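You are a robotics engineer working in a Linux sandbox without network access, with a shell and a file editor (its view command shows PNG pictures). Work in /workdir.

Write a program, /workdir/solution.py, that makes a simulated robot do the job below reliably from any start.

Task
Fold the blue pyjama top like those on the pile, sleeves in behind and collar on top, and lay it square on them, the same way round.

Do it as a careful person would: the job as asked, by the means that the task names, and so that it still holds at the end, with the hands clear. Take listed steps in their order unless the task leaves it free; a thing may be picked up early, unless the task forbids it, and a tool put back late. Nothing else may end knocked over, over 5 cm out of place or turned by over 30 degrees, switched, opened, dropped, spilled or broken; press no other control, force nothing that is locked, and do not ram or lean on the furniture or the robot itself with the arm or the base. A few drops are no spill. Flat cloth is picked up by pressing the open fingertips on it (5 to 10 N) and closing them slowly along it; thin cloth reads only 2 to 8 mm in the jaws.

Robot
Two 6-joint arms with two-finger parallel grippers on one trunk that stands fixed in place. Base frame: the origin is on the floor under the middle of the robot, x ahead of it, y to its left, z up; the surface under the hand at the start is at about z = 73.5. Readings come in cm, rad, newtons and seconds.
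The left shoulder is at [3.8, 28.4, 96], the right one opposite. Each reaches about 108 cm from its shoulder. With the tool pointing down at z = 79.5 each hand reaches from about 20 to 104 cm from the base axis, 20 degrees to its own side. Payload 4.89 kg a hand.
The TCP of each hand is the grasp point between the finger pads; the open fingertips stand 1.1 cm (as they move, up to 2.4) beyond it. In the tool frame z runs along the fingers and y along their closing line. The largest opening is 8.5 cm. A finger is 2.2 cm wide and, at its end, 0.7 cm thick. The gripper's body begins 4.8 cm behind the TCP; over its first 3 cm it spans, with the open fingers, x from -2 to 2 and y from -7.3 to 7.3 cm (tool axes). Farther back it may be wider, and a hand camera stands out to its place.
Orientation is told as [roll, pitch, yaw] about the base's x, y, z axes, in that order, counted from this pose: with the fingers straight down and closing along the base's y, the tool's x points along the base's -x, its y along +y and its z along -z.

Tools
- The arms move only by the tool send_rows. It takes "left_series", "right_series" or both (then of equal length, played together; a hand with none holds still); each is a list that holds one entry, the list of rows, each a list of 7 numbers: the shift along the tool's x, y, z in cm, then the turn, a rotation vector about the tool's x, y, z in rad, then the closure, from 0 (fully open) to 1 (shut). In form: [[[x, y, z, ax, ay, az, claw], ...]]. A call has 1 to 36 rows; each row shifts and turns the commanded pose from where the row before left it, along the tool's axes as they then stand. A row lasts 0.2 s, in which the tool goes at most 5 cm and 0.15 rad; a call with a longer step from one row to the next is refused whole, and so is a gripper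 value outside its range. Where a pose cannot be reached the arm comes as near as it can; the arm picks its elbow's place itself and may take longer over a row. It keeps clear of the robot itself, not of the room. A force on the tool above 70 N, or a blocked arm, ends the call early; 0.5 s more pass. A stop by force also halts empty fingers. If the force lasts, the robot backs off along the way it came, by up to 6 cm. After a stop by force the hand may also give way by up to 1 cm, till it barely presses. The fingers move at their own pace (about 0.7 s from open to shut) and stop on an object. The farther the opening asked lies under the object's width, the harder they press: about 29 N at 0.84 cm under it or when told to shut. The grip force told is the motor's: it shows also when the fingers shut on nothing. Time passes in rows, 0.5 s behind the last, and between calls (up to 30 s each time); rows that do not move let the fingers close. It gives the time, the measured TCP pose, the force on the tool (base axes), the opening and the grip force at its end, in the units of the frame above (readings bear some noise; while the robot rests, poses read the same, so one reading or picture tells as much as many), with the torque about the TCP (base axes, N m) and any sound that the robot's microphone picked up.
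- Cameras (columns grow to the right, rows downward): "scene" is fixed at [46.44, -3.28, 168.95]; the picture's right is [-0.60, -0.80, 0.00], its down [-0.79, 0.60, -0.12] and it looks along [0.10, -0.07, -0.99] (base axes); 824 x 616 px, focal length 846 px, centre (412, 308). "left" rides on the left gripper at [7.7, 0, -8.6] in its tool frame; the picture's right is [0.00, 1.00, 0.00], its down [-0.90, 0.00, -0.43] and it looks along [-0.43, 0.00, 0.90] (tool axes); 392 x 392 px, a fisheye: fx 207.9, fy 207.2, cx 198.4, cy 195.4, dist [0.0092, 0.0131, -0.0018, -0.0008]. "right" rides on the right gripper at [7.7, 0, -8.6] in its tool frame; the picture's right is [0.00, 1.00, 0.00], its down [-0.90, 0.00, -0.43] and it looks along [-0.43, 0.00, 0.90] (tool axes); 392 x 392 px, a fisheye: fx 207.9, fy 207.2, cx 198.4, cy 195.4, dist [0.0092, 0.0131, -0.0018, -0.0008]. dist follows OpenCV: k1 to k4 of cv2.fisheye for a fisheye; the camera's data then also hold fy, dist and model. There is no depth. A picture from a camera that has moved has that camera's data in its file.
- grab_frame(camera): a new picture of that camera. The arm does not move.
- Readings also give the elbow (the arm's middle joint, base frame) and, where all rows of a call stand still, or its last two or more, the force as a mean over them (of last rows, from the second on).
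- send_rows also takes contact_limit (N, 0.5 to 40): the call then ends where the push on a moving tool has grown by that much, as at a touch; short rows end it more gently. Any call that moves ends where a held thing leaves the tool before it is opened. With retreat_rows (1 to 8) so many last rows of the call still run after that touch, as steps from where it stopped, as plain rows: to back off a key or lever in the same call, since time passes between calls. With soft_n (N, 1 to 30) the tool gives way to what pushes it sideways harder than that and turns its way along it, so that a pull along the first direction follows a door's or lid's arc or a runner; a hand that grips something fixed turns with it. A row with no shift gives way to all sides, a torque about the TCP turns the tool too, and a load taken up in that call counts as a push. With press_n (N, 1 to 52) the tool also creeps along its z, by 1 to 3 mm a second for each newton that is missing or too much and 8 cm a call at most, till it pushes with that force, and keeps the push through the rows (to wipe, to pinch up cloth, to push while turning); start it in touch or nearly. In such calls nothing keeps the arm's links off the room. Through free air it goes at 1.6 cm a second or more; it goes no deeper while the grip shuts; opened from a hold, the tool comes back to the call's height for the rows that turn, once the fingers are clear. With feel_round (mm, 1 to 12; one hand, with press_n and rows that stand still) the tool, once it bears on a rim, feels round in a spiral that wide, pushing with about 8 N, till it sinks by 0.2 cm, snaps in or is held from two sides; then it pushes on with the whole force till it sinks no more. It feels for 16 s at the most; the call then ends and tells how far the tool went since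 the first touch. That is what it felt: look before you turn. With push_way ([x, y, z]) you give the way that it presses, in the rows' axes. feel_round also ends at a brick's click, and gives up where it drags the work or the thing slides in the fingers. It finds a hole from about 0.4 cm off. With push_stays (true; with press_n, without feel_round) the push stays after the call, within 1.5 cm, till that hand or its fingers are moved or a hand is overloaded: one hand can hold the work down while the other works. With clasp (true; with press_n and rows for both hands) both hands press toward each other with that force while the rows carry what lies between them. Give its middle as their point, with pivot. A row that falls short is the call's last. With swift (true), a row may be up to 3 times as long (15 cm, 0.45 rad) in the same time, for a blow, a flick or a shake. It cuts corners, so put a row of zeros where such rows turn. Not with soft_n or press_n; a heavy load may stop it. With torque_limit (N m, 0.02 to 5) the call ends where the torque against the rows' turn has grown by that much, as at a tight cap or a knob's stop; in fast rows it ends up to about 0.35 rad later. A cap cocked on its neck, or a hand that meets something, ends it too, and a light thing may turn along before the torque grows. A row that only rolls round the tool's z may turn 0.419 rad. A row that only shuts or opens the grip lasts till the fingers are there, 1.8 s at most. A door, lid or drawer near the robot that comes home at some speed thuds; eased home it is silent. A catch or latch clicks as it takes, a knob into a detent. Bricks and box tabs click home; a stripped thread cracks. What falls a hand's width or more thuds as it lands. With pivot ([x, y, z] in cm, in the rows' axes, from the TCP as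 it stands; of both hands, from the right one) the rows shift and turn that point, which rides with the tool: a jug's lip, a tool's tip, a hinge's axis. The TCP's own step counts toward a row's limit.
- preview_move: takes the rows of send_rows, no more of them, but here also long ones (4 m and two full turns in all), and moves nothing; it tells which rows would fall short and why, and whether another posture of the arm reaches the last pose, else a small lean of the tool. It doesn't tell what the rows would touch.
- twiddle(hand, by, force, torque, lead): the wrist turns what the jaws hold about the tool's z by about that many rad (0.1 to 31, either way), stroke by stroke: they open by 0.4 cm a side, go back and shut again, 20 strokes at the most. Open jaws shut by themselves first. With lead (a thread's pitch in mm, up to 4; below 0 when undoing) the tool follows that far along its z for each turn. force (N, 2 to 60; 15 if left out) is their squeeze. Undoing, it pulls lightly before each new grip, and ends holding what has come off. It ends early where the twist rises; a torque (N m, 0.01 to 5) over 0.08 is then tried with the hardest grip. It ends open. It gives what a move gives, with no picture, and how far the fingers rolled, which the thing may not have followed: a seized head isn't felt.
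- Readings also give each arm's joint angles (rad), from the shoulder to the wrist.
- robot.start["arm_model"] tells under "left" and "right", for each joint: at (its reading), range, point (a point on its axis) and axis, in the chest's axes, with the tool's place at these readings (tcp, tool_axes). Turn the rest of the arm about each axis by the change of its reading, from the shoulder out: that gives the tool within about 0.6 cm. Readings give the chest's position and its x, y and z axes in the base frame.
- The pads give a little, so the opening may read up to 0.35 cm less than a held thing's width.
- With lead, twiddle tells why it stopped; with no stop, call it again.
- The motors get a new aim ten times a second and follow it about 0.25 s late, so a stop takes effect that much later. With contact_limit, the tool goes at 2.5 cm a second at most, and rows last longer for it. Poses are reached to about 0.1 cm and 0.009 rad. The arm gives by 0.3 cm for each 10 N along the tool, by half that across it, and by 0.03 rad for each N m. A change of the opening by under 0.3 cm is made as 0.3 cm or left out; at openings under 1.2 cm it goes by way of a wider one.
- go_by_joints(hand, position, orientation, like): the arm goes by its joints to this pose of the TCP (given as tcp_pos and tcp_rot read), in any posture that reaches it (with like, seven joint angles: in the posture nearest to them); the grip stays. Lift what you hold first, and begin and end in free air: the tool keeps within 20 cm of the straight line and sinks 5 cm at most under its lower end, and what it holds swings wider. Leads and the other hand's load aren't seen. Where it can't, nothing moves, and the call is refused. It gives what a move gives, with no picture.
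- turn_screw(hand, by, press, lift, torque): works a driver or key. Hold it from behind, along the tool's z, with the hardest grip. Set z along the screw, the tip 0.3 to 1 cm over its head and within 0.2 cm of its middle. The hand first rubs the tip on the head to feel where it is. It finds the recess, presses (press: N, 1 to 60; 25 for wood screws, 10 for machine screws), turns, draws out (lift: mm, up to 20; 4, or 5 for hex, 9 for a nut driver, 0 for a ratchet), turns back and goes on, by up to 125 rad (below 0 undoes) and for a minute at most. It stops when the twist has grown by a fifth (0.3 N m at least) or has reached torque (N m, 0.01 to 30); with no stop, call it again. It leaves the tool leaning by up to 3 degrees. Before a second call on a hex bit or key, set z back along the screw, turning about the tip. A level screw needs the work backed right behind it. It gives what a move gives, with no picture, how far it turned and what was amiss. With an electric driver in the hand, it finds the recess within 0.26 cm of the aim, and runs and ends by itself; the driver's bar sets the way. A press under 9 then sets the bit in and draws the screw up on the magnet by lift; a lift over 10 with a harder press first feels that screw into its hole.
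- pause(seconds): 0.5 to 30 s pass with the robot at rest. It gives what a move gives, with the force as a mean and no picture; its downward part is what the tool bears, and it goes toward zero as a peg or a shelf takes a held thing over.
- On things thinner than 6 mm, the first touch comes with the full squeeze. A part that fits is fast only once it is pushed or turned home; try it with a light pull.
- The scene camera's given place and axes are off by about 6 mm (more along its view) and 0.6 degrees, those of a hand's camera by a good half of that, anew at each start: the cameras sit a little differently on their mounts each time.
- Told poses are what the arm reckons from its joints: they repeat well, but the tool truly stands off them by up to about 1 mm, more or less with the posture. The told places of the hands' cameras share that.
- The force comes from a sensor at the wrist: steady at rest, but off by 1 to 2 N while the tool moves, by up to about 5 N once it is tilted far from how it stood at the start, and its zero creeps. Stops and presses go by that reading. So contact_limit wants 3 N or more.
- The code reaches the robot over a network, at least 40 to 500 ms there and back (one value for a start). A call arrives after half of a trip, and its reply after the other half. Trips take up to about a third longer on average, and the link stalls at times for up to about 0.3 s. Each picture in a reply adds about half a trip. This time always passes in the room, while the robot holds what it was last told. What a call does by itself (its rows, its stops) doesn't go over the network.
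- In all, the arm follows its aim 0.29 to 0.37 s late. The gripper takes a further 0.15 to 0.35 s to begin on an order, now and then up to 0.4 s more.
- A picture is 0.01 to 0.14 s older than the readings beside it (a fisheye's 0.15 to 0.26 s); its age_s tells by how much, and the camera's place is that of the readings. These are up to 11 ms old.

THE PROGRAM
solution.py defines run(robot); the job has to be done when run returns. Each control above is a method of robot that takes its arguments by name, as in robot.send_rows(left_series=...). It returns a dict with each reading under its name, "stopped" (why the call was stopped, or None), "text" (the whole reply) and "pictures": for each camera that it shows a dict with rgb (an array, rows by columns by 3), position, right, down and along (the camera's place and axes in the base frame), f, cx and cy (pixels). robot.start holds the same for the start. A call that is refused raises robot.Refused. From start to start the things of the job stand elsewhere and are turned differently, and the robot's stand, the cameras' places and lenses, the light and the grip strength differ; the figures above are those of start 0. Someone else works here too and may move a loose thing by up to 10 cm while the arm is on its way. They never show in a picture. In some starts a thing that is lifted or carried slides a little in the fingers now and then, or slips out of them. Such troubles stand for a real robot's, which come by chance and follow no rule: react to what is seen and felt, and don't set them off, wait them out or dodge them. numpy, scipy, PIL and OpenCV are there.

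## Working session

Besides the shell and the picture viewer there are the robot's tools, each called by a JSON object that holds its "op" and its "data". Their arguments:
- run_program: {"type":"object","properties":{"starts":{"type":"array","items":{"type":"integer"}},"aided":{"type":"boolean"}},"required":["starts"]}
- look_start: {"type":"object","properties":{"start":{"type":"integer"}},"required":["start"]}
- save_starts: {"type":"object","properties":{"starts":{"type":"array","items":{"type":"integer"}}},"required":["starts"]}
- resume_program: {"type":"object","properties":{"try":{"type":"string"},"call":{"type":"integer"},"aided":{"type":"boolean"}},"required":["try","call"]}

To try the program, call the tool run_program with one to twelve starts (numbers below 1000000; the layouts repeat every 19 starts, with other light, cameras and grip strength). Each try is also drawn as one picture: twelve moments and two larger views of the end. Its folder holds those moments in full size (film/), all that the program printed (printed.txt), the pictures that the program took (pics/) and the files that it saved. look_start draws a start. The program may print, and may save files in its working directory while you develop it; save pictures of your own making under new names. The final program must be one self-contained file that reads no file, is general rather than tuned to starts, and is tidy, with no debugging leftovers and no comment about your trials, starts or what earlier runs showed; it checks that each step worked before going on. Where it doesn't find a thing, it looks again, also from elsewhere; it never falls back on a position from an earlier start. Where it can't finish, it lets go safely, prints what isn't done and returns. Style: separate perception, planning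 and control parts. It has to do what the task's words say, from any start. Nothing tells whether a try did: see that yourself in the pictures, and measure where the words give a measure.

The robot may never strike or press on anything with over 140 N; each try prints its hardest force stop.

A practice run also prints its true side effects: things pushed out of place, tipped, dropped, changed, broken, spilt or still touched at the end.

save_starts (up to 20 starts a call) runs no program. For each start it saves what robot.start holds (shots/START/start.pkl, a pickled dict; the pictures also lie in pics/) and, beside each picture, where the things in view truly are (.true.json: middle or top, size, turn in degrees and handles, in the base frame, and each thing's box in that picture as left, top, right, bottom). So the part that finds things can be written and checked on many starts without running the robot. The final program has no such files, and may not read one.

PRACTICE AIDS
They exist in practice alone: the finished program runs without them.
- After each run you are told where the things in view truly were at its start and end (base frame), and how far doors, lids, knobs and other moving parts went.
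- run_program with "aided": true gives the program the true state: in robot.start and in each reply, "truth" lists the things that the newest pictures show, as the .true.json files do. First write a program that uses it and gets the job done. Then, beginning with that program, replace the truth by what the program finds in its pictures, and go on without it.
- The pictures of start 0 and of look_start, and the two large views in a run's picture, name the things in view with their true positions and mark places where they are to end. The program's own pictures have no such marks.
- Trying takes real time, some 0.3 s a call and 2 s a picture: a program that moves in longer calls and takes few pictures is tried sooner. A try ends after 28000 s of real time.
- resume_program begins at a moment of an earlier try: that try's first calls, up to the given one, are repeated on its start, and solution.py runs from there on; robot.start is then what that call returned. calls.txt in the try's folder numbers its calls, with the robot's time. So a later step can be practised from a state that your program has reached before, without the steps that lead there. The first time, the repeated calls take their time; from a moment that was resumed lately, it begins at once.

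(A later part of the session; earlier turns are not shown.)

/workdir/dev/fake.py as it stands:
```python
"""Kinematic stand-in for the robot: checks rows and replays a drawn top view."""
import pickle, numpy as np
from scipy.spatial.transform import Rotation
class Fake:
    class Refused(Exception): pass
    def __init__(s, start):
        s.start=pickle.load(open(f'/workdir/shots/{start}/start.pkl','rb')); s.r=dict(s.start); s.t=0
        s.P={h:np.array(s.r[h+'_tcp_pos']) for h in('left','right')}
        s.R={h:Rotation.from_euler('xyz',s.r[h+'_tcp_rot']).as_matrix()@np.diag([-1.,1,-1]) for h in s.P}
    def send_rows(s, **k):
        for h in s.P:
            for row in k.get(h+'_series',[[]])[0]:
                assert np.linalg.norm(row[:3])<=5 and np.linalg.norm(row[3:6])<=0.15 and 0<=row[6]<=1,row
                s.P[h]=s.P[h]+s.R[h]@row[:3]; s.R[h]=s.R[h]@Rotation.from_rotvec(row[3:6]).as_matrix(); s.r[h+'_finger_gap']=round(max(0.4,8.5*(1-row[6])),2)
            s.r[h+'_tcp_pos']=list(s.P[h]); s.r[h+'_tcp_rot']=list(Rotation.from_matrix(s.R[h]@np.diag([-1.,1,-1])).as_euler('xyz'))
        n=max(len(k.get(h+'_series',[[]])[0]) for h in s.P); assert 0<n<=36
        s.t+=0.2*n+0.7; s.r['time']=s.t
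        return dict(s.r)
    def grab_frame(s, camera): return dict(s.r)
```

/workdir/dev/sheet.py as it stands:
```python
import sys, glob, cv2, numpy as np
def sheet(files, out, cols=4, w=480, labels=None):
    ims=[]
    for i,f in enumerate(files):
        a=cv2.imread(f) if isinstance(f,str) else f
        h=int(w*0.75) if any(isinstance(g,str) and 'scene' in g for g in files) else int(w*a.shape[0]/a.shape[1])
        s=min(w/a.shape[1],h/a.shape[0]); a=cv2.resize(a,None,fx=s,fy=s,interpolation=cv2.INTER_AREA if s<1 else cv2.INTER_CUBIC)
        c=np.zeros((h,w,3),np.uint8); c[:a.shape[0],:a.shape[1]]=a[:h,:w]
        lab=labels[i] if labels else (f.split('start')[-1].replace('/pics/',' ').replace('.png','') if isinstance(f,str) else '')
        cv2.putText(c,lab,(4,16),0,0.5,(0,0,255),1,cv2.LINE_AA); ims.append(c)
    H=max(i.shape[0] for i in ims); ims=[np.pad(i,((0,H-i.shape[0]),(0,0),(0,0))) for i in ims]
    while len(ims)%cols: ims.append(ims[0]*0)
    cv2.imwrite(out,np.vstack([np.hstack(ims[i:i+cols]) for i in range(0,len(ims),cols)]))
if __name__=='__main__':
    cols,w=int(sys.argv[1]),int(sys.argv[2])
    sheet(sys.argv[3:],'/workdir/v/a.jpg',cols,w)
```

```bash
cd /workdir/dev; cat rows.py u3.py t5.py smoke.py; ls /workdir/runs | tail -15; grep -v "  mv" /workdir/runs/019_start13/log.txt | cut -c1-260
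```

```text
# rows.py RUN "starts" "tags" W [crop]
import sys,cv2,numpy as np,os
from sheet import sheet
run,starts,tags,w=sys.argv[1],sys.argv[2].split(),sys.argv[3].split(),int(sys.argv[4])
crop=int(sys.argv[5]) if len(sys.argv)>5 else 0
cols=int(sys.argv[6]) if len(sys.argv)>6 else len(tags)
ims,labs=[],[]
for s in starts:
    for t in tags:
        t,_,c=t.partition(':'); c=int(c) if c else crop
        f=f'/workdir/runs/{run}_start{s}/'+(t if t[0]=='k' else 'o_'+t)+'.png'
        a=cv2.imread(f) if os.path.exists(f) else np.zeros((640,640,3),np.uint8)
        if c: a=a[c:-c,c:-c]
        a=np.clip((a/255.0)**0.8*275,0,255).astype(np.uint8)
        ims.append(a); labs.append(f'{s}/{t}')
sheet(ims,'/workdir/v/'+(sys.argv[7] if len(sys.argv)>7 else 'a')+'.jpg',cols,w,labs)
# u3.py RUN "starts" : strip / packet / first placement
import cv2,numpy as np,sys,re
from sheet import sheet
run=sys.argv[1]; ims,labs=[],[]
for s in sys.argv[2].split():
    v=0; got={}
    for l in open(f'/workdir/runs/{run}_start{s}/log.txt'):
        if l.startswith('VIEW'): v=int(l.split()[1])
        for k in ('STRIP','PACKET'):
            if l.startswith(k): got[k]=v
        if l.startswith('STACK'): got.setdefault('STACK',v)
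    for k,c in (('STRIP',85),('PACKET',160),('STACK',160)):
        a=cv2.imread(f'/workdir/runs/{run}_start{s}/o_{got[k]}.png')[c:-c,c:-c] if k in got else np.zeros((99,99,3),np.uint8)
        a=np.clip((a/np.percentile(a,90).clip(1))**0.85*250,0,255).astype(np.uint8)
        ims.append(a); labs.append(f'{s}/{got.get(k)}')
sheet(ims,'/workdir/v/a.jpg',int(sys.argv[3]) if len(sys.argv)>3 else 9,int(sys.argv[4]) if len(sys.argv)>4 else 215,labs)
exec(open('a_geom.py').read()); exec(open('b_see.py').read()); exec(open('c_plan.py').read().replace('print(','LASTP('))
from ld import *
import pickle,time,sys,types
from multiprocessing import Pool
np.set_printoptions(precision=1,suppress=True,linewidth=200)
last=[None]
def LASTP(x):
    if x.startswith('PLAN'): last[0]=x.split()[-1]
class V: z=74; seen=np.ones(GRID_SHAPE,bool); blue=seen; light=np.ones(GRID_SHAPE)
def mk(poly): return Shape(filled(poly),V)
def setup(s):
    st=pickle.load(open(f'/workdir/shots/{s}/start.pkl','rb')); room=Room(st); sv=survey(s)
    room.furnish(Table([Camera(sv[k]) for k in 'LR']))
    th=sv_truth(s)
    c,a=th
    F=Frame(c,direction(a)); pl=types.SimpleNamespace(top=77.7,centre=np.array(c),frame=F,length=22.7,width=18.7,plan=Frame(F.at(-11.35),F.up).rectangle(22.7,18.7)); pl.block=Block(pl.plan,76.2); room.pile=pl
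    return room
P={0:(72,-54,10),1:(46,-69,-9),2:(49,-60,23),3:(51,-61,2),4:(47,-80,30),5:(53,-62,3),6:(40,-67,2),7:(54,-79,6),8:(58,-72,-30),9:(56,-63,-18),10:(41,-54,-27),11:(63,-69,1),12:(57,-54,16),13:(50,-65,-4),14:(42,-55,21),15:(65,-72,-15),16:(53,-64,-14),17:(55,-51,-2),18:(70,-94,8)}
def sv_truth(s): return P[s][:2],np.radians(P[s][2])
def go(s):
    room=setup(s); t0=time.time(); site=choose_site(room); T=room.table
    out=f'{s:2d} n{T.near:.0f} l{T.left:.0f} site back {site.origin[0]-T.near:.0f} y {site.origin[1]:.0f} a {heading(site.up):.1f} {time.time()-t0:.1f}s'
    def tr(name,strokes):
        p=room.assign(strokes); return f' {name}:{last[0]}'
    t=json.load(open(f'/workdir/shots/{s}/pics/000_scene.true.json'))['things']; t=[x for x in t if x['name']=='blue pyjama top']
    if t:
        t=t[0]; cl, cr = np.array(t["own_corners"][2][:2]), np.array(t["own_corners"][3][:2]); G = Frame(cl, direction(heading(cl - cr) - 0.64))
        sh=types.SimpleNamespace(centre=np.array(t['centre'][:2]))
        pair=[(0,G.at(-1.3,1.1),direction(heading(G.up)-0.26),0),(0,G.at(-12.4,-13.3),direction(heading(G.up)-0.85),0)]
        out+=tr('cuff',heap_stretch(sh,pair,site,0))
    hem=(site,site.at(10,15.3),site.at(10,-15.3))
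    out+=tr('hem',hem_lift(hem,False,site))
    flat=mk(site.at(*PATTERN.T))
    out+=tr('sh',shoulder_lift(Garment(flat,site.up,22)))
    for sd in(-1,1): out+=tr('side',side_fold(flat,site,sd,18.7,(3,32.5)))
    strip=Garment(mk(site.at(*np.clip(PATTERN,(-99,-9.2),(99,9.2)).T)),site.up,34)
    nearest=max(T.near+4.5,28)
    out+=tr('collar',collar_fold(strip,23.2,nearest))
    pk=Packet(mk(Frame(site.at(19.5+max(1.2,nearest-site.origin[0])),-site.up).rectangle(23.2,18.7)),-site.up)
    tow=Tow(room,pk,pk.frame,Frame(room.pile.frame.at(-11.6),room.pile.frame.up)); t0=time.time()
    stroke=next(tow.climbs()); out+=tr('tow',[stroke])+f' {time.time()-t0:.1f}s'
    leads=(6,11,17,24,32,42); sh=min(itertools.product(leads,leads,(3,8,14,21)),key=lambda k:tow._cost(*tow._track(*k))); pl,hd=tow._track(*sh)
    sk=np.arcsin(np.clip(np.abs(np.diff(hd))*tow.bar,0,1))
    out+=f' {sh} c{tow._cost(pl,hd):.1f} skew {sk.max():.2f} end {sk[-25:].mean():.2f}'
    im=np.full((500,700,3),255,np.uint8); px=lambda q:np.round(np.stack([(45-np.atleast_2d(q)[:,1])*4.4,(120-np.atleast_2d(q)[:,0])*4.4],1)).astype(np.int32)
    for poly,c in [(np.array([(T.near,T.left),(T.far,T.left),(T.far,-120),(T.near,-120)]),(0,0,0))]+[(b,(0,0,255)) for b in T.things]+[(room.pile.plan,(0,0,255)),(site.at(*PATTERN.T),(255,100,0))]:
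        cv2.polylines(im,[px(poly)],True,c,2)
    cv2.polylines(im,[px(pl)],False,(0,150,0),2)
    for i in list(range(0,len(pl),12))+[-1]:
        up=direction(hd[i]-heading(tow.lever)); F=Frame(pl[i],up); F=Frame(F.at(*-tow.corner),up); cv2.polylines(im,[px(F.rectangle(22.3,18.4))],True,(200,0,200),1)
    return out,im
if __name__=='__main__':
    from sheet import sheet
    r=Pool(8).map(go,range(19))
    for o,_ in r: print(o)
    sheet([i for _,i in r],'/workdir/v/a.jpg',4,450,[str(i) for i in range(19)])
import os,sys,pickle,time
sys.path.insert(0,'/workdir/dev')
from ld import *
from fake import Fake
os.makedirs('/tmp/sm_start70',exist_ok=True); os.chdir('/tmp/sm_start70'); open('log.txt','w')
G={}; exec(open('/workdir/solution.py').read(),G)
sv=survey(13); c=lambda k:pickle.load(open(f'/workdir/runs/011_start70/cam_{k}.pkl','rb'))
seq=[sv[k] for k in ("L","R","P0","P1","P2","P0","H","H2")]+[None,c(1),None,c(3),None,c(3),None,c(4),None,c(5),None,c(7),sv["P0"],c(7),c(8),None,c(8),None,c(8)]
R=Fake(13); prev=[None]
def grab(camera):
    d=seq.pop(0) or prev[0]; prev[0]=d; return dict(pictures={camera:d})
R.grab_frame=grab
t=time.time(); G['run'](R); print(time.time()-t,len(seq))
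017_start6
017_start7
018_start5
019_start0
019_start1
019_start10
019_start13
019_start15
019_start18
019_start2
019_start4
019_start5
019_start6
019_start7
019_start8
PILE [ 50.56 -65.23] -4.0 22.9 x 18.9 top 78.2 [([50.5, -65.3, 76.6], -94.0), ([50.3, -65.3, 74.5], -96.0)]
SITE [ 31.6 -20. ] 0.09999999999999999 table [28.6 98.4 32.6] [(array([70.2, -3.2]), array([96.2, 30.4]))]
VIEW 1 area 278 [51.2  -4.95] [([[53.4, -9.2, 73.8], [52.8, -5.1, 73.6], [57.2, 1.5, 73.6], [42.2, -9.7, 73.6]], [48.7, -0.3, 74.2], 85.2)]
PLAN twists 1 cost 0.22
VIEW 2 area 1029 [ 54.3  -16.86] [([[42.8, -36.2, 73.7], [36.3, -5.9, 74.7], [62.4, 6.8, 73.8], [68.5, -37.3, 73.6]], [58.4, -13.8, 74.1], 76.5)]
FLAT [ 38.59 -20.54] 0.22 L 32.3 w 31.8 flat 0.616 marks 1 [30.71 23.6 ] [ 28.3  -23.82]
PLAN twists 1 cost 0.48
VIEW 3 area 1396 [ 51.89 -16.78] [([[33.2, -34.6, 74.4], [30.1, -5.0, 74.7], [59.2, 4.2, 73.8], [63.9, -31.8, 73.6]], [72.3, -13.9, 73.7], 76.9)]
FLAT [ 30.86 -19.39] 0.11 L 43.2 w 32.2 flat 0.940 marks 0 [32.89 22.17] [ 34.57 -19.29]
PLAN twists 1 cost 0.28
VIEW 4 area 1350 [ 51.29 -16.77] [([[33.2, -34.6, 74.4], [30.1, -4.8, 74.7], [55.9, 4.4, 74.0], [62.9, -27.2, 73.6]], [71.4, -14.4, 74.1], 76.2)]
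FLAT [ 30.9  -19.27] 0.10 L 42.7 w 32.2 flat 0.909 marks 0 [27.43 22.27] [ 32.54 -17.43]
PLAN twists 1 cost 0.13
VIEW 5 area 1091 [ 50.83 -13.5 ] [([[31.8, -24.7, 74.8], [30.1, -4.7, 74.7], [55.9, 4.4, 74.0], [62.8, -25.1, 75.4]], [72.3, -13.9, 73.8], 77.5)]
SIDE -1 [-10.08 -10.07 -10.05 -10.02  -9.62  -9.39  -8.98  -9.16  -8.75  -9.11]
PLAN twists 1 cost 0.24
VIEW 6 area 825 [ 50.93 -17.86] [([[31.7, -25.6, 74.7], [31.5, -16.9, 75.1], [58.5, -19.9, 74.8], [62.9, -26.3, 75.3]], [72.3, -14.5, 73.9], 77.6)]
SIDE 1 [ 9.32  9.82 10.24 10.54 10.8  10.86 10.72 10.18  9.64  9.31]
STRIP [ 30.57 -20.38] 0.12 L 43.3 w 20.2
PLAN twists 1 cost 1.10
VIEW 7 area 452 [ 38.67 -19.67] [([[33.6, -25.3, 74.5], [33.5, -17.2, 74.6], [38.7, -21.9, 74.0], [38.0, -31.9, 74.0]], [26.4, -20.6, 73.3], 77.4)]
PACKET [ 49.68 -16.65] -2.84 L 23.4 w 20.4 marks [11.26 -0.76] []
PILE [ 50.58 -65.24] -3.7 22.8 x 18.8 top 78.2 [([50.5, -65.3, 76.6], -94.0), ([50.3, -65.3, 74.5], -96.0)]
TOW cost 6.39 n 112
PLAN twists 1 cost 0.36
VIEW 8 area 442 [ 49.65 -65.13] [([[56.6, -60.4, 78.7], [53.8, -69.2, 78.9], [50.8, -62.0, 78.2], [54.0, -53.1, 76.8]], [61.3, -68.3, 77.8], 81.6)]
STACK union [-13.17 -10.18] [10.77 11.59] ('miss 1.6', array([-1.21, -0.06]), 'turn 1.9')
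TRUE pile [(array([-0.08, -0.07]), -94.0), (array([-0.28, -0.08]), -96.0)] corners [  8.85 -10.51] [8.74 9.73] [-9.87 10.74] [-13.09  -7.73] neck [10.98 -2.24] 77.8 own [5.74 5.31] [ 3.56 -3.66] [0.07 3.31] [ 2.64 12.41] top 81.6
NUDGE [(0.7, array([17.41,  8.18]), array([0.93, 0.36])), (1.3, array([17.41, -8.18]), array([ 0.07, -1.  ])), (1.5, array([1.6 , 8.18]), array([0.47, 0.88])), (1.8, array([ 1.6 , -8.18]), array([-0.78,  0.62]))]
PLAN twists 1 cost 0.05
VIEW 9 area 448 [ 50.52 -64.46] [([[57.7, -60.3, 78.8], [54.0, -69.0, 78.9], [51.2, -61.7, 78.3], [55.8, -54.4, 75.5]], [62.1, -67.6, 77.9], 81.6)]
STACK union [-12.66  -9.81] [11.9 11.6] ('miss 2.3', array([0.25, 1.63]), 'turn -2.8')
TRUE pile [(array([-0.08, -0.07]), -94.0), (array([-0.28, -0.08]), -96.0)] corners [ 9.11 -9.79] [11.4   9.02] [-8.55 11.83] [-12.04  -7.06] neck [11.73 -1.49] 77.9 own [6.83 5.49] [ 3.75 -3.45] [0.45 3.64] [ 4.53 11.24] top 81.6
NUDGE [(1.0, array([ 1.6 , -8.18]), array([-0.19, -1.49])), (1.5, array([17.41, -8.18]), array([ 1.39, -0.57])), (1.6, array([1.6 , 8.18]), array([-0.79, -0.61])), (2.2, array([17.41,  8.18]), array([-0.66,  0.75]))]
PLAN twists 1 cost 0.05
VIEW 10 area 452 [ 48.67 -66.19] [([[55.9, -61.7, 78.7], [52.4, -70.6, 78.9], [49.4, -63.3, 78.2], [53.7, -55.3, 76.1]], [60.5, -69.3, 77.8], 81.4)]
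STACK union [-13.89 -11.42] [10.25  9.65] ('miss 1.9', array([-1.81, -0.63]), 'turn -0.1')
TRUE pile [(array([-0.54, -0.6 ]), -94.0), (array([-0.74, -0.61]), -97.0)] corners [  8.28 -10.85] [8.49 9.01] [-10.18  10.82] [-12.6  -9.1] neck [10.72 -2.76] 77.8 own [5.6 4.5] [ 2.73 -4.62] [-0.77  2.45] [ 2.96 10.73] top 81.4
```

```bash
cd /workdir/dev; python3 u3.py 019 "13 18 2 1 7 15"
```

```text
(no output)
```

View /workdir/v/a.jpg

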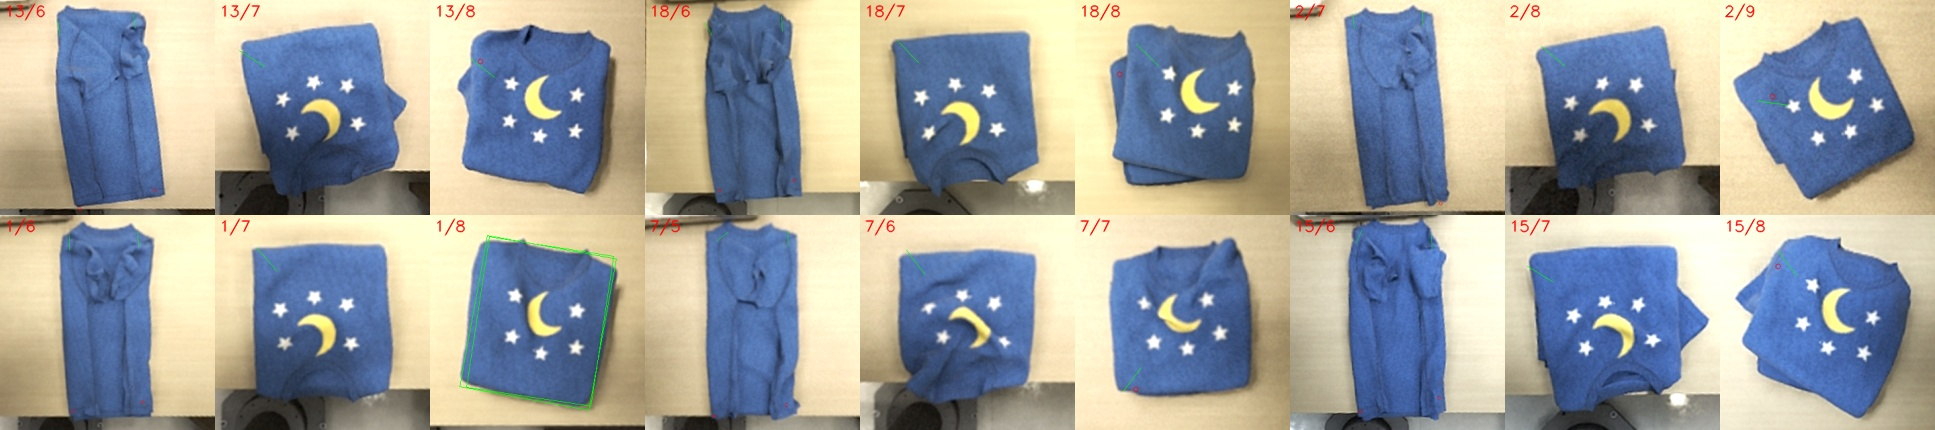

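```bash
cd /workdir/dev; python3 rows.py 019 "13 18 2 1 7 15 10 4 5 8 0 6" "3" 480 40 4 b; for s in 13 18 2 1 7 15 10 4 5 8 0 6; do echo $s $(grep FLAT /workdir/runs/019_start$s/log.txt | sed -n 2p); done
```

```text
13 FLAT [ 30.86 -19.39] 0.11 L 43.2 w 32.2 flat 0.940 marks 0 [32.89 22.17] [ 34.57 -19.29]
18 FLAT [ 37.82 -21.51] 0.05 L 42.4 w 31.2 flat 0.926 marks 0 [33.75 19.3 ] [ 32.64 -20.29]
2 FLAT [ 31.69 -19.74] 0.11 L 42.3 w 31.0 flat 0.923 marks 0 [32.67 20.54] [ 35.13 -17.59]
1 FLAT [ 29.85 -19.41] 0.02 L 42.3 w 30.7 flat 0.946 marks 0 [31.01 23.42] [ 34.4 -18.46]
7 FLAT [ 29.48 -19.91] 0.04 L 41.9 w 30.6 flat 0.943 marks 0 [32.55 23.33] [ 29.97 -22.6 ]
15 FLAT [ 38.44 -12.07] 0.00 L 43.5 w 31.6 flat 0.923 marks 0 [31.45 21.93] [ 34.68 -18.88]
10 FLAT [ 23.39 -17.34] 0.02 L 41.7 w 30.8 flat 0.920 marks 0 [34.3 20.11] [ 34.18 -17.89]
4 FLAT [ 24.8 -23.15] 0.01 L 42.4 w 31.4 flat 0.952 marks 0 [31.95 23.34] [ 31.47 -20.05]
5 FLAT [ 35.37 -17.71] 0.10 L 42.0 w 31.0 flat 0.936 marks 0 [30.77 23.07] [ 34.17 -17.9 ]
8 FLAT [ 34.14 -17.6 ] -0.02 L 42.6 w 31.2 flat 0.957 marks 0 [30.97 23.07] [ 35.06 -18.05]
0 FLAT [ 39.14 -13.74] 0.09 L 44.1 w 31.9 flat 0.920 marks 0 [33.51 24.53] [ 35.96 -18.84]
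6 FLAT [ 22.8 -21.33] 0.00 L 42.4 w 31.4 flat 0.942 marks 0 [32.1 21.39] [ 34.52 -18.22]
```

View /workdir/v/b.jpg

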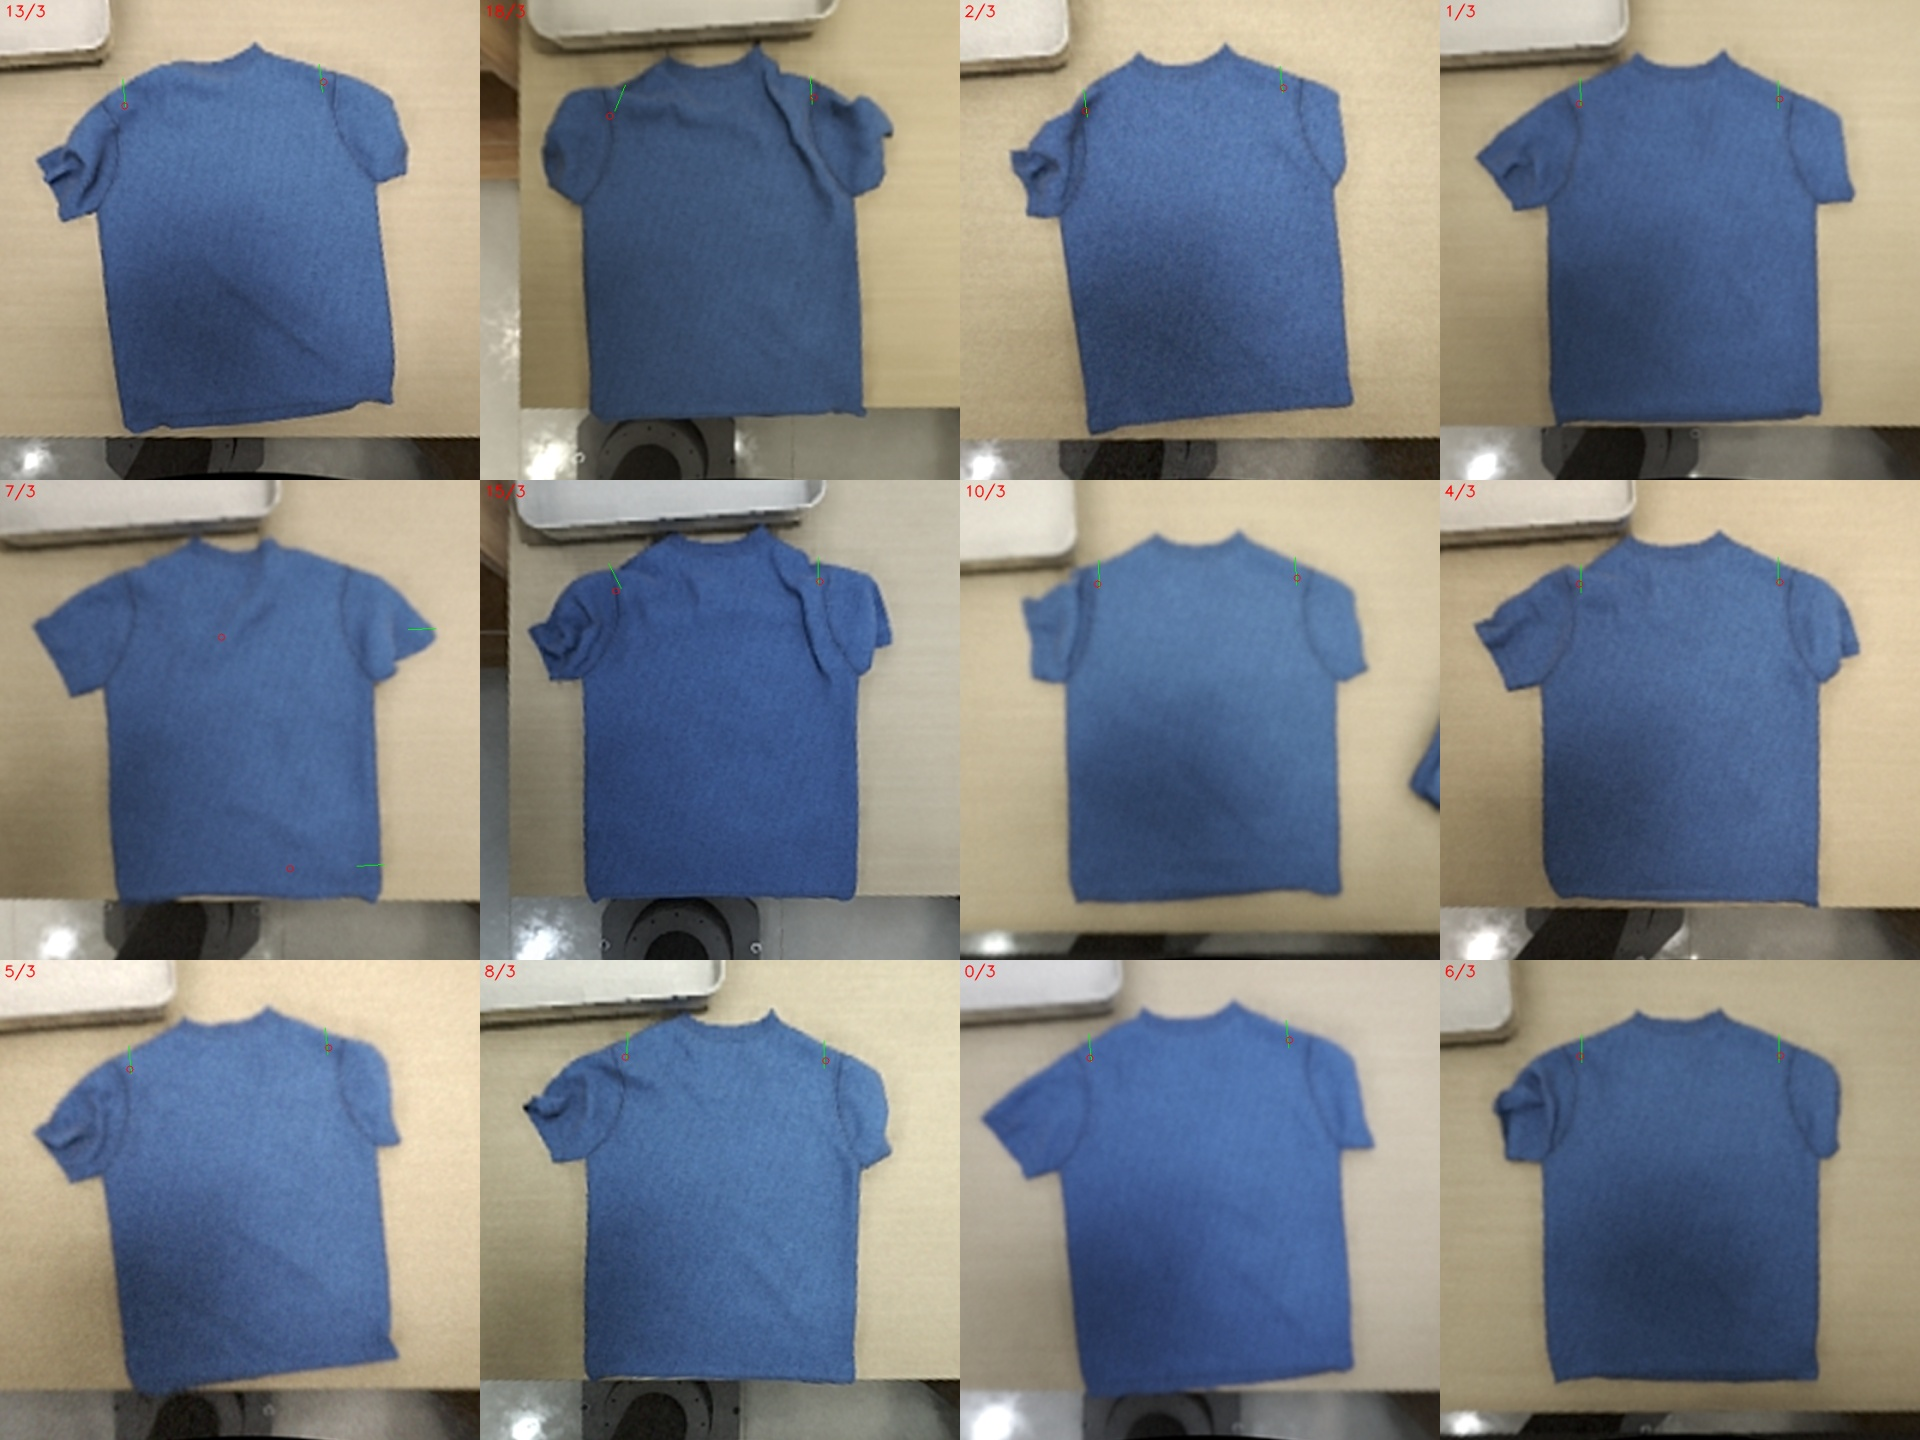

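```bash
cd /workdir/dev; for s in 2 18; do echo == $s; awk '/^TOW/{f=1} f' /workdir/runs/019_start$s/log.txt | cut -c1-330; done; cat u5.py u4.py
```

```text
== 2
TOW cost 7.84 n 92
PLAN twists 1 cost 0.28
  mv t=237.4 w=1140 n=15  | l [ 37.95  39.88 113.52  -0.     0.    -0.  ] g8.51 F[0.6, 0.2, 0.2] | r [ 45.37 -10.89  83.51  -0.71  -0.    -0.01] g4.52 F[0.1, 0.3, -0.2] 
  mv t=239.6 w=1150 n=3  | r [ 45.25 -11.    76.48  -0.71   0.     0.  ] g4.55 F[-0.6, 0.8, 3.7] 
  mv t=241.2 w=1167 n=3 {'press_n': 7.0} | r [ 45.25 -11.    76.44  -0.71   0.     0.  ] g4.55 F[-0.7, 0.4, 5.5] 
  mv t=245.4 w=1221 n=2 {'press_n': 7.0} | r [ 45.31 -11.04  76.69  -0.71  -0.     0.01] g0.76 F[0.5, -0.9, 7.7] 
  mv t=253.6 w=1321 n=36  | r [ 50.49 -56.18  89.18  -3.61  -0.27  -0.54] g0.63 F[0.7, 1.1, -1.9] 
  mv t=255.8 w=1345 n=6  | r [ 43.14 -70.71  81.33  -3.61  -0.27  -0.53] g0.63 F[0.7, 1.7, -1.3] 
  mv t=257.9 w=1362 n=2  | r [ 42.72 -71.41  81.35  -3.61  -0.27  -0.53] g2.44 F[0.5, 1.2, -2.1] 
  mv t=259.5 w=1372 n=3  | r [ 41.49 -74.04  84.26  -3.61  -0.27  -0.53] g2.44 F[0.5, 0.8, -2.2] 
  mv t=266.9 w=1379 n=32  | l [ 37.94  39.91 113.51  -0.     0.    -0.  ] g8.51 F[0.2, 0.2, 0.2] | r [ 53.16 -60.19 107.53   0.    -0.01  -0.01] g8.51 F[0.2, 0.8, -0.6] 
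VIEW 9 area 421 [ 48.12 -59.53] [([[51.5, -48.6, 78.2], [54.7, -60.2, 78.6], [50.3, -55.1, 78.5], [41.2, -51.8, 77.3]], [58.1, -55.1, 77.8], 81.7)]
STACK union [-12.22  -9.4 ] [10.52 12.16] ('miss 2.2', array([-1.47,  0.25]), 'turn 3.4')
TRUE pile [(array([ 0.13, -0.12]), -67.0), (array([-0.06,  0.18]), -69.0)] corners [-10.29  -8.89] [10.05 -8.83] [ 7.59 11.99] [-12.54   8.58] neck [9.96 1.2 ] 77.8 own [6.43 9.77] [ 4.84 -2.16] [2.78 4.25] [-4.31 10.84] top 81.7
NUDGE [(1.0, array([15.54,  7.44]), array([ 0.93, -0.36])), (1.6, array([15.54, -7.44]), array([ 0.08, -1.5 ])), (1.6, array([1.6 , 7.44]), array([0.45, 0.89])), (1.9, array([ 1.6 , -7.44]), array([-0.8,  0.6]))]
PLAN twists 1 cost 0.04
  mv t=270.5 w=1383 n=8  | l [ 37.97  40.05 113.51   0.    -0.    -0.  ] g8.51 F[0.5, 0.2, -0.1] | r [ 48.68 -51.64  87.46  -0.13   0.     0.  ] g4.49 F[0.1, 0.6, 0.3] 
  mv t=272.6 w=1392 n=3  | r [ 48.78 -51.58  80.57  -0.13   0.     0.  ] g4.49 F[0.0, 1.7, 3.3] 
  mv t=274.2 w=1407 n=3 {'press_n': 7.0} | r [ 48.78 -51.55  80.42  -0.13  -0.     0.  ] g4.52 F[0.0, 1.4, 5.8] 
  mv t=277.5 w=1445 n=2 {'press_n': 7.0} | r [ 48.8  -51.52  80.55  -0.14  -0.     0.  ] g0.99 F[-0.7, 2.3, 5.4] 
  mv t=278.9 w=1462 n=2  | r [ 49.62 -51.64  81.02  -0.19   0.01   0.  ] g0.96 F[-0.2, 0.9, 0.4] 
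  mv t=281.2 w=1483 n=2  | r [ 50.42 -51.53  81.05  -0.2    0.01  -0.  ] g2.38 F[-0.4, 0.6, -0.4] 
  mv t=282.6 w=1492 n=2  | r [ 51.43 -51.65  84.49  -0.19   0.01  -0.  ] g2.38 F[-0.1, 0.7, -0.7] 
  mv t=285.5 w=1498 n=9  | l [ 38.07  40.   113.53   0.     0.     0.01] g8.51 F[0.0, 0.7, 0.0] | r [ 53.34 -60.01 107.54   0.     0.     0.  ] g8.48 F[0.3, 0.6, -0.8] 
VIEW 10 area 411 [ 48.34 -59.66] [([[53.6, -49.7, 75.5], [54.5, -60.6, 78.8], [51.4, -54.6, 78.4], [42.9, -51.4, 74.6]], [59.2, -56.0, 77.8], 81.2)]
STACK union [-11.72 -10.4 ] [10.18 11.21] ('miss 3.6', array([-0.38,  1.67]), 'turn -7.9')
TRUE pile [(array([-0.86, -1.43]), -77.0), (array([-0.52, -0.38]), -78.0)] corners [-8.97 -6.86] [10.82 -6.91] [ 8.49 13.64] [-11.35  10.42] neck [11.22  3.26] 77.8 own [ 7.18 10.66] [ 5.61 -0.17] [3.94 6.38] [-3.63 11.41] top 81.2
NUDGE [(0.8, array([ 1.6 , -7.44]), array([ 0.95, -2.31])), (1.7, array([15.54, -7.44]), array([ 2.48, -0.28])), (2.1, array([1.6 , 7.44]), array([-2.11, -1.34])), (3.0, array([15.54,  7.44]), array([-1.23,  1.58]))]
PLAN twists 1 cost 0.05
  mv t=289.0 w=1503 n=8  | l [ 38.01  39.98 113.45  -0.     0.    -0.  ] g8.51 F[0.3, 0.2, 0.3] | r [ 41.35 -68.16  87.38  -0.61  -0.    -0.  ] g4.52 F[0.5, 0.8, -0.2] 
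  mv t=291.2 w=1511 n=3  | r [ 41.37 -68.35  80.6   -0.61  -0.01  -0.  ] g4.55 F[1.7, 0.1, 5.0] 
  mv t=292.8 w=1524 n=3 {'press_n': 7.0} | r [ 41.37 -68.34  80.55  -0.61  -0.01  -0.  ] g4.59 F[1.3, 0.3, 6.7] 
  mv t=294.8 w=1541 n=2 {'press_n': 7.0} | r [ 41.48 -68.24  80.81  -0.61  -0.    -0.  ] g0.73 F[2.4, 3.2, 7.9] 
  mv t=296.4 w=1557 n=3  | r [ 43.03 -70.05  80.99  -0.47   0.01  -0.  ] g0.69 F[-0.6, 1.3, 1.9] 
  mv t=298.4 w=1572 n=2  | r [ 43.56 -70.59  80.99  -0.47   0.01  -0.  ] g2.38 F[-1.3, 0.4, 1.2] 
  mv t=299.9 w=1580 n=2  | r [ 44.31 -71.31  84.43  -0.47   0.01  -0.  ] g2.41 F[0.3, 0.6, -0.8] 
  mv t=302.7 w=1583 n=9  | l [ 38.    39.97 113.55  -0.     0.    -0.  ] g8.51 F[0.2, 0.2, 0.4] | r [ 53.26 -59.95 107.51  -0.    -0.01   0.  ] g8.51 F[0.2, 0.4, -1.2] 
VIEW 11 area 414 [ 47.7  -61.01] [([[51.1, -50.4, 75.5], [53.9, -61.2, 78.7], [49.7, -55.9, 78.4], [40.7, -54.0, 74.7]], [57.8, -55.7, 77.8], 81.2)]
STACK union [-12.98 -10.4 ] [ 9.73 10.55] ('miss 2.6', array([-1.94,  0.21]), 'turn 3.1')
TRUE pile [(array([-1.65, -2.51]), -68.0), (array([-1.77, -2.02]), -69.0)] corners [-8.25 -7.34] [11.14 -6.87] [ 7.7  14.25] [-11.72  10.24] neck [11.17  3.36] 77.8 own [ 6.95 10.78] [ 5.5  -0.28] [3.59 6.21] [-4.05 11.34] top 81.2
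  mv t=305.8 w=1587 n=8  | l [ 38.01  39.95 113.43   0.    -0.    -0.  ] g8.51 F[0.1, 0.3, 0.3] | r [ 37.94 -40.05 113.48   0.     0.     0.  ] g8.51 F[0.5, 0.4, -0.8] 
== 18
TOW cost 28.64 n 111
PLAN twists 1 cost 1.77
  mv t=214.5 w=1064 n=22  | l [ 37.89  40.03 113.53  -0.    -0.    -0.  ] g8.52 F[0.7, -0.7, 0.9] | r [ 57.68 -11.58  83.38  -0.79   0.    -0.  ] g4.4 F[-0.2, 0.0, 0.4] 
  mv t=216.1 w=1072 n=3  | r [ 58.17 -11.53  76.57  -0.8   -0.    -0.  ] g4.44 F[-0.6, -0.1, 5.7] 
  mv t=217.4 w=1090 n=3 {'press_n': 7.0} | r [ 58.17 -11.54  76.53  -0.8   -0.    -0.  ] g4.44 F[-0.7, 0.2, 5.9] 
  mv t=221.2 w=1142 n=2 {'press_n': 7.0} | r [ 58.16 -11.55  76.69  -0.79  -0.     0.  ] g0.72 F[-0.4, -1.1, 6.8] 
  mv t=229.1 w=1238 n=36  | r [ 82.24 -86.12  90.49  -3.    -0.18  -0.19] g0.64 F[-0.3, -0.3, -0.2] 
  mv t=232.3 w=1281 n=12  | r [  60.28 -102.85   82.02   -3.91   -0.41   -0.43] g0.6 F[-0.2, -0.2, -0.1] 
  mv t=233.4 w=1295 n=2  | r [  59.5  -103.19   82.03   -3.91   -0.41   -0.43] g2.4 F[-0.2, -0.3, 0.0] 
  mv t=234.7 w=1306 n=3  | r [  57.38 -105.08   84.89   -3.91   -0.41   -0.43] g2.4 F[-0.9, 0.1, -0.3] 
  mv t=242.3 w=1315 n=34  | l [ 37.89  40.04 113.54   0.     0.    -0.  ] g8.52 F[0.6, -0.4, 0.5] | r [ 70.42 -91.12 107.49   0.    -0.26   0.2 ] g8.52 F[-0.2, 1.2, -0.4] 
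VIEW 8 area 417 [ 69.96 -95.09] [([[78.2, -92.6, 78.8], [75.8, -101.6, 79.4], [68.7, -95.2, 78.6], [75.3, -89.2, 78.7]], [81.7, -98.9, 77.7], 81.4)]
STACK union [-11.25 -12.04] [12.61  9.63] ('miss 7.2', array([ 1.  , -3.03]), 'turn -15.7')
TRUE pile [(array([ 0.28, -0.17]), -82.0), (array([0.38, 0.62]), -85.0)] corners [ 10.68 -11.7 ] [12.46  4.61] [-5.61 10.38] [-11.75  -8.14] neck [10.81 -6.47] 77.7 own [8.22 0.26] [ 4.59 -8.32] [-1.55 -0.99] [5.82 4.03] top 81.4
NUDGE [(0.8, array([16.86,  7.75]), array([-2.35,  4.41])), (2.9, array([1.6 , 7.75]), array([-5.34, -1.32])), (4.9, array([16.86, -7.75]), array([4.42, 0.86])), (5.2, array([ 1.6 , -7.75]), array([ 1.18, -4.86]))]
PLAN twists 1 cost 0.05
  mv t=245.7 w=1320 n=10  | l [ 38.04  40.01 113.48  -0.    -0.    -0.  ] g8.52 F[0.3, 0.5, 0.5] | r [ 77.7  -89.83  88.03  -0.79   0.    -0.  ] g4.48 F[-0.2, 0.3, 0.4] 
  mv t=247.3 w=1328 n=3  | r [ 77.62 -89.92  81.12  -0.79   0.    -0.  ] g4.48 F[0.6, 0.2, 1.9] 
  mv t=248.6 w=1345 n=3 {'press_n': 7.0} | r [ 77.65 -89.9   80.9   -0.79  -0.    -0.  ] g4.52 F[0.5, 0.0, 4.4] 
  mv t=249.9 w=1359 n=3 {'press_n': 7.0} | r [ 77.68 -89.9   80.82  -0.79   0.    -0.  ] g4.52 F[0.4, 0.4, 6.1] 
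  mv t=253.7 w=1415 n=2 {'press_n': 7.0} | r [ 77.63 -90.    81.1   -0.79   0.     0.01] g1.04 F[-2.0, 0.0, 7.5] 
  mv t=255.4 w=1441 n=4  | r [ 74.79 -85.71  81.52  -0.51  -0.    -0.01] g1.0 F[0.1, -0.4, 1.5] 
  mv t=257.2 w=1459 n=2  | r [ 74.38 -85.12  81.44  -0.51  -0.    -0.01] g2.4 F[0.8, -0.1, 0.8] 
  mv t=258.3 w=1468 n=2  | r [ 73.74 -84.18  85.04  -0.51  -0.    -0.01] g2.4 F[0.0, -0.1, -0.7] 
  mv t=260.9 w=1472 n=9  | l [ 38.04  39.97 113.5    0.     0.     0.  ] g8.52 F[1.1, -0.5, 0.0] | r [ 70.46 -91.3  107.5    0.    -0.26   0.2 ] g8.52 F[0.1, 0.9, -0.1] 
VIEW 9 area 402 [ 70.01 -93.4 ] [([[76.8, -86.8, 78.8], [77.6, -97.2, 79.4], [69.1, -93.5, 78.6], [72.8, -85.1, 78.7]], [82.2, -92.1, 77.4], 81.4)]
STACK union [-11.41  -9.72] [12.12 10.91] ('miss 3.0', array([1.9, 0.4]), 'turn 4.7')
TRUE pile [(array([0.32, 0.93]), -70.0), (array([0.19, 1.55]), -75.0)] corners [-10.31  -7.85] [  8.77 -11.28] [10.8   7.46] [-6.6  10.81] neck [11.74 -3.42] 77.4 own [8.48 3.41] [ 5.67 -6.64] [-1.05 -0.26] [5.3  6.37] top 81.4
NUDGE [(0.6, array([ 1.6 , -7.75]), array([-2.5 ,  0.09])), (1.7, array([16.86, -7.75]), array([-0.95, -1.16])), (2.0, array([1.6 , 7.75]), array([-0.34,  1.97])), (2.7, array([16.86,  7.75]), array([ 0.93, -0.37]))]
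PLAN twists 1 cost 0.05
  mv t=264.1 w=1477 n=9  | l [ 38.    40.01 113.51  -0.01  -0.     0.  ] g8.52 F[0.9, 0.0, 0.2] | r [  63.67 -102.89   88.04   -0.68   -0.      0.  ] g4.48 F[-0.1, 0.3, 0.0] 
  mv t=265.7 w=1483 n=3  | r [  63.63 -102.8    81.15   -0.68    0.     -0.  ] g4.48 F[0.0, 0.0, 0.7] 
  mv t=267.1 w=1492 n=3 {'press_n': 7.0} | r [  63.64 -102.85   80.63   -0.68   -0.     -0.  ] g4.52 F[-0.9, 0.2, 5.2] 
  mv t=268.4 w=1503 n=3 {'press_n': 7.0} | r [  63.64 -102.86   80.58   -0.68   -0.     -0.  ] g4.52 F[-0.8, 0.6, 6.7] 
  mv t=270.7 w=1524 n=2 {'press_n': 7.0} | r [  63.69 -102.8    80.79   -0.68   -0.     -0.  ] g0.64 F[0.8, 2.0, 7.3] 
  mv t=271.9 w=1535 n=2  | r [  61.02 -103.03   81.52   -0.78   -0.      0.  ] g0.64 F[0.6, 0.5, -0.2] 
  mv t=273.0 w=1544 n=2  | r [  60.16 -103.13   81.46   -0.78   -0.      0.  ] g2.44 F[0.0, 0.3, 0.2] 
  mv t=274.1 w=1551 n=2  | r [  59.3  -103.17   84.97   -0.78   -0.      0.  ] g2.44 F[0.0, -0.2, -0.4] 
  mv t=277.1 w=1554 n=11  | l [ 37.96  40.04 113.51   0.    -0.    -0.  ] g8.52 F[0.7, 0.0, 0.7] | r [ 70.46 -91.3  107.56   0.    -0.26   0.2 ] g8.52 F[0.0, 0.9, -0.5] 
VIEW 10 area 401 [ 68.42 -94.96] [([[75.5, -89.9, 78.7], [74.7, -100.3, 79.3], [66.7, -95.3, 78.6], [71.8, -87.4, 78.6]], [79.9, -96.2, 77.8], 81.4)]
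STACK union [-12.36 -11.1 ] [ 9.9  10.04] ('miss 3.6', array([-1.09, -1.86]), 'turn -5.7')
TRUE pile [(array([-0.17,  0.29]), -71.0), (array([-0.19,  0.89]), -75.0)] corners [-13.54  -6.76] [  8.46 -11.06] [10.05  5.53] [-7.39 11.11] neck [ 8.89 -5.81] 77.8 own [6.78 1.58] [ 2.64 -8.  ] [-3.3  -0.66] [4.1  5.15] top 81.4
  mv t=281.2 w=1559 n=15  | l [ 37.96  40.04 113.51   0.    -0.    -0.  ] g8.52 F[0.5, 0.7, 0.8] | r [ 38.23 -39.93 113.57  -0.     0.    -0.  ] g8.52 F[-0.1, -0.1, 0.2] 
exec(open('a_geom.py').read()); import pickle
np.set_printoptions(precision=2,suppress=True,linewidth=200)
D=pickle.load(open('/tmp/tows.pkl','rb'))
def sim(d,b0,k,off,mode):
    P=d['P']; a=d['h0']; B=Block(d['plan'],0)
    for p,q in zip(P,P[1:]):
        h=p[2]-TOUCH_Z
        if mode: h-=4.2*np.clip(0.5-B.beside(p[:2]-14*direction(a))/10,0,1)
        bar=b0*(1-k*(h/15)**2)
        a+=(q-p)[:2]@perp(direction(a))/bar
    return np.degrees(a-d['h1'])+off
y=np.array([d['turn'] for d in D.values()]); print(list(D),y)
for mode in (0,1):
  for use in ('all','no18'):
    w=np.array([use=='all' or s!=18 for s in D])
    f=lambda x:np.array([sim(d,*x,mode) for d in D.values()])-y
    r=optimize.least_squares(lambda x:f(x)*w,[18,0.2,3]); print(mode,use,r.x,f(r.x),'rms %.2f'%np.sqrt((f(r.x)**2)[w].mean()))
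import re,pickle,types,sys
src=open('/workdir/runs/019_start18/solution.py').read()
src=src[:src.index('import os, builtins')]+src[src.index('# --------------------------------------------------------------------------- perception'):src.index('# --------------------------------------------------------------------------- control')]
exec(src.replace('print(','(lambda *a:0)('))
num=lambda l:[float(x) for x in re.findall(r'-?\d+\.?\d*',l)]
out={}
for s in (13,18,2,1,7,15,10,4,5,8,0,6):
    L=open(f'/workdir/runs/019_start{s}/log.txt').read().split('\n'); g=lambda k:[num(l) for l in L if l.startswith(k)]
    si,pi,pk,tw,st=g('SITE')[0],g('PILE')[-1],g('PACKET')[0],g('TOW')[0],g('STACK')[0]
    room=Room(pickle.load(open(f'/workdir/shots/{s}/start.pkl','rb')))
    x0,y0,x1,y1=si[6:10]
    room.furnish(types.SimpleNamespace(near=si[3],far=si[4],left=si[5],things=[np.array([(x0+2,y0),(x1,y0),(x1,y1),(x0,y1)])]))
    F=Frame(pi[:2],direction(np.radians(pi[2]))); plan=Frame(F.at(-pi[3]/2),F.up).rectangle(pi[3],pi[4])
    room.pile=types.SimpleNamespace(top=pi[5],block=Block(plan,pi[5]-1.5))
    p=types.SimpleNamespace(length=pk[3],width=pk[4]); fr=Frame(pk[:2],direction(pk[2])); goal=Frame(F.at(-p.length/2),F.up)
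    t=Tow(room,p,fr,goal); leads=(6,11,17,24,32,42)
    tr=sorted([t._track(*k) for k in itertools.product(leads,leads,(3,8,14,21))],key=lambda k:t._cost(*k))
    pl,hd=next(k for k in tr if len(k[0])==tw[1])
    h=np.interp(room.pile.block.beside(pl),(4,12),(pi[5]+TIP+10.5,TOUCH_Z+1.5)); h=np.minimum(h,pi[5]+TIP+1.2+0.62*np.arange(len(pl))[::-1])
    picks=np.linspace(0,len(pl)-1,len(pl)//6+2).astype(int)
    P=np.column_stack([np.interp(np.arange(len(pl)),picks,c[picks]) for c in (*pl.T,h)])
    print(s,tw,'%.2f'%t._cost(pl,hd),'lever %.1f'%np.degrees(heading(-t.lever)),'raised from',len(pl)-np.argmax(h>85),st[5:8])
    out[s]=dict(P=P,h0=hd[0],h1=hd[-1],turn=st[7],off=st[5:7],plan=plan,top=pi[5],bar=t.bar,lever=t.lever,hd=hd)
pickle.dump(out,open('/tmp/tows.pkl','wb'))
```

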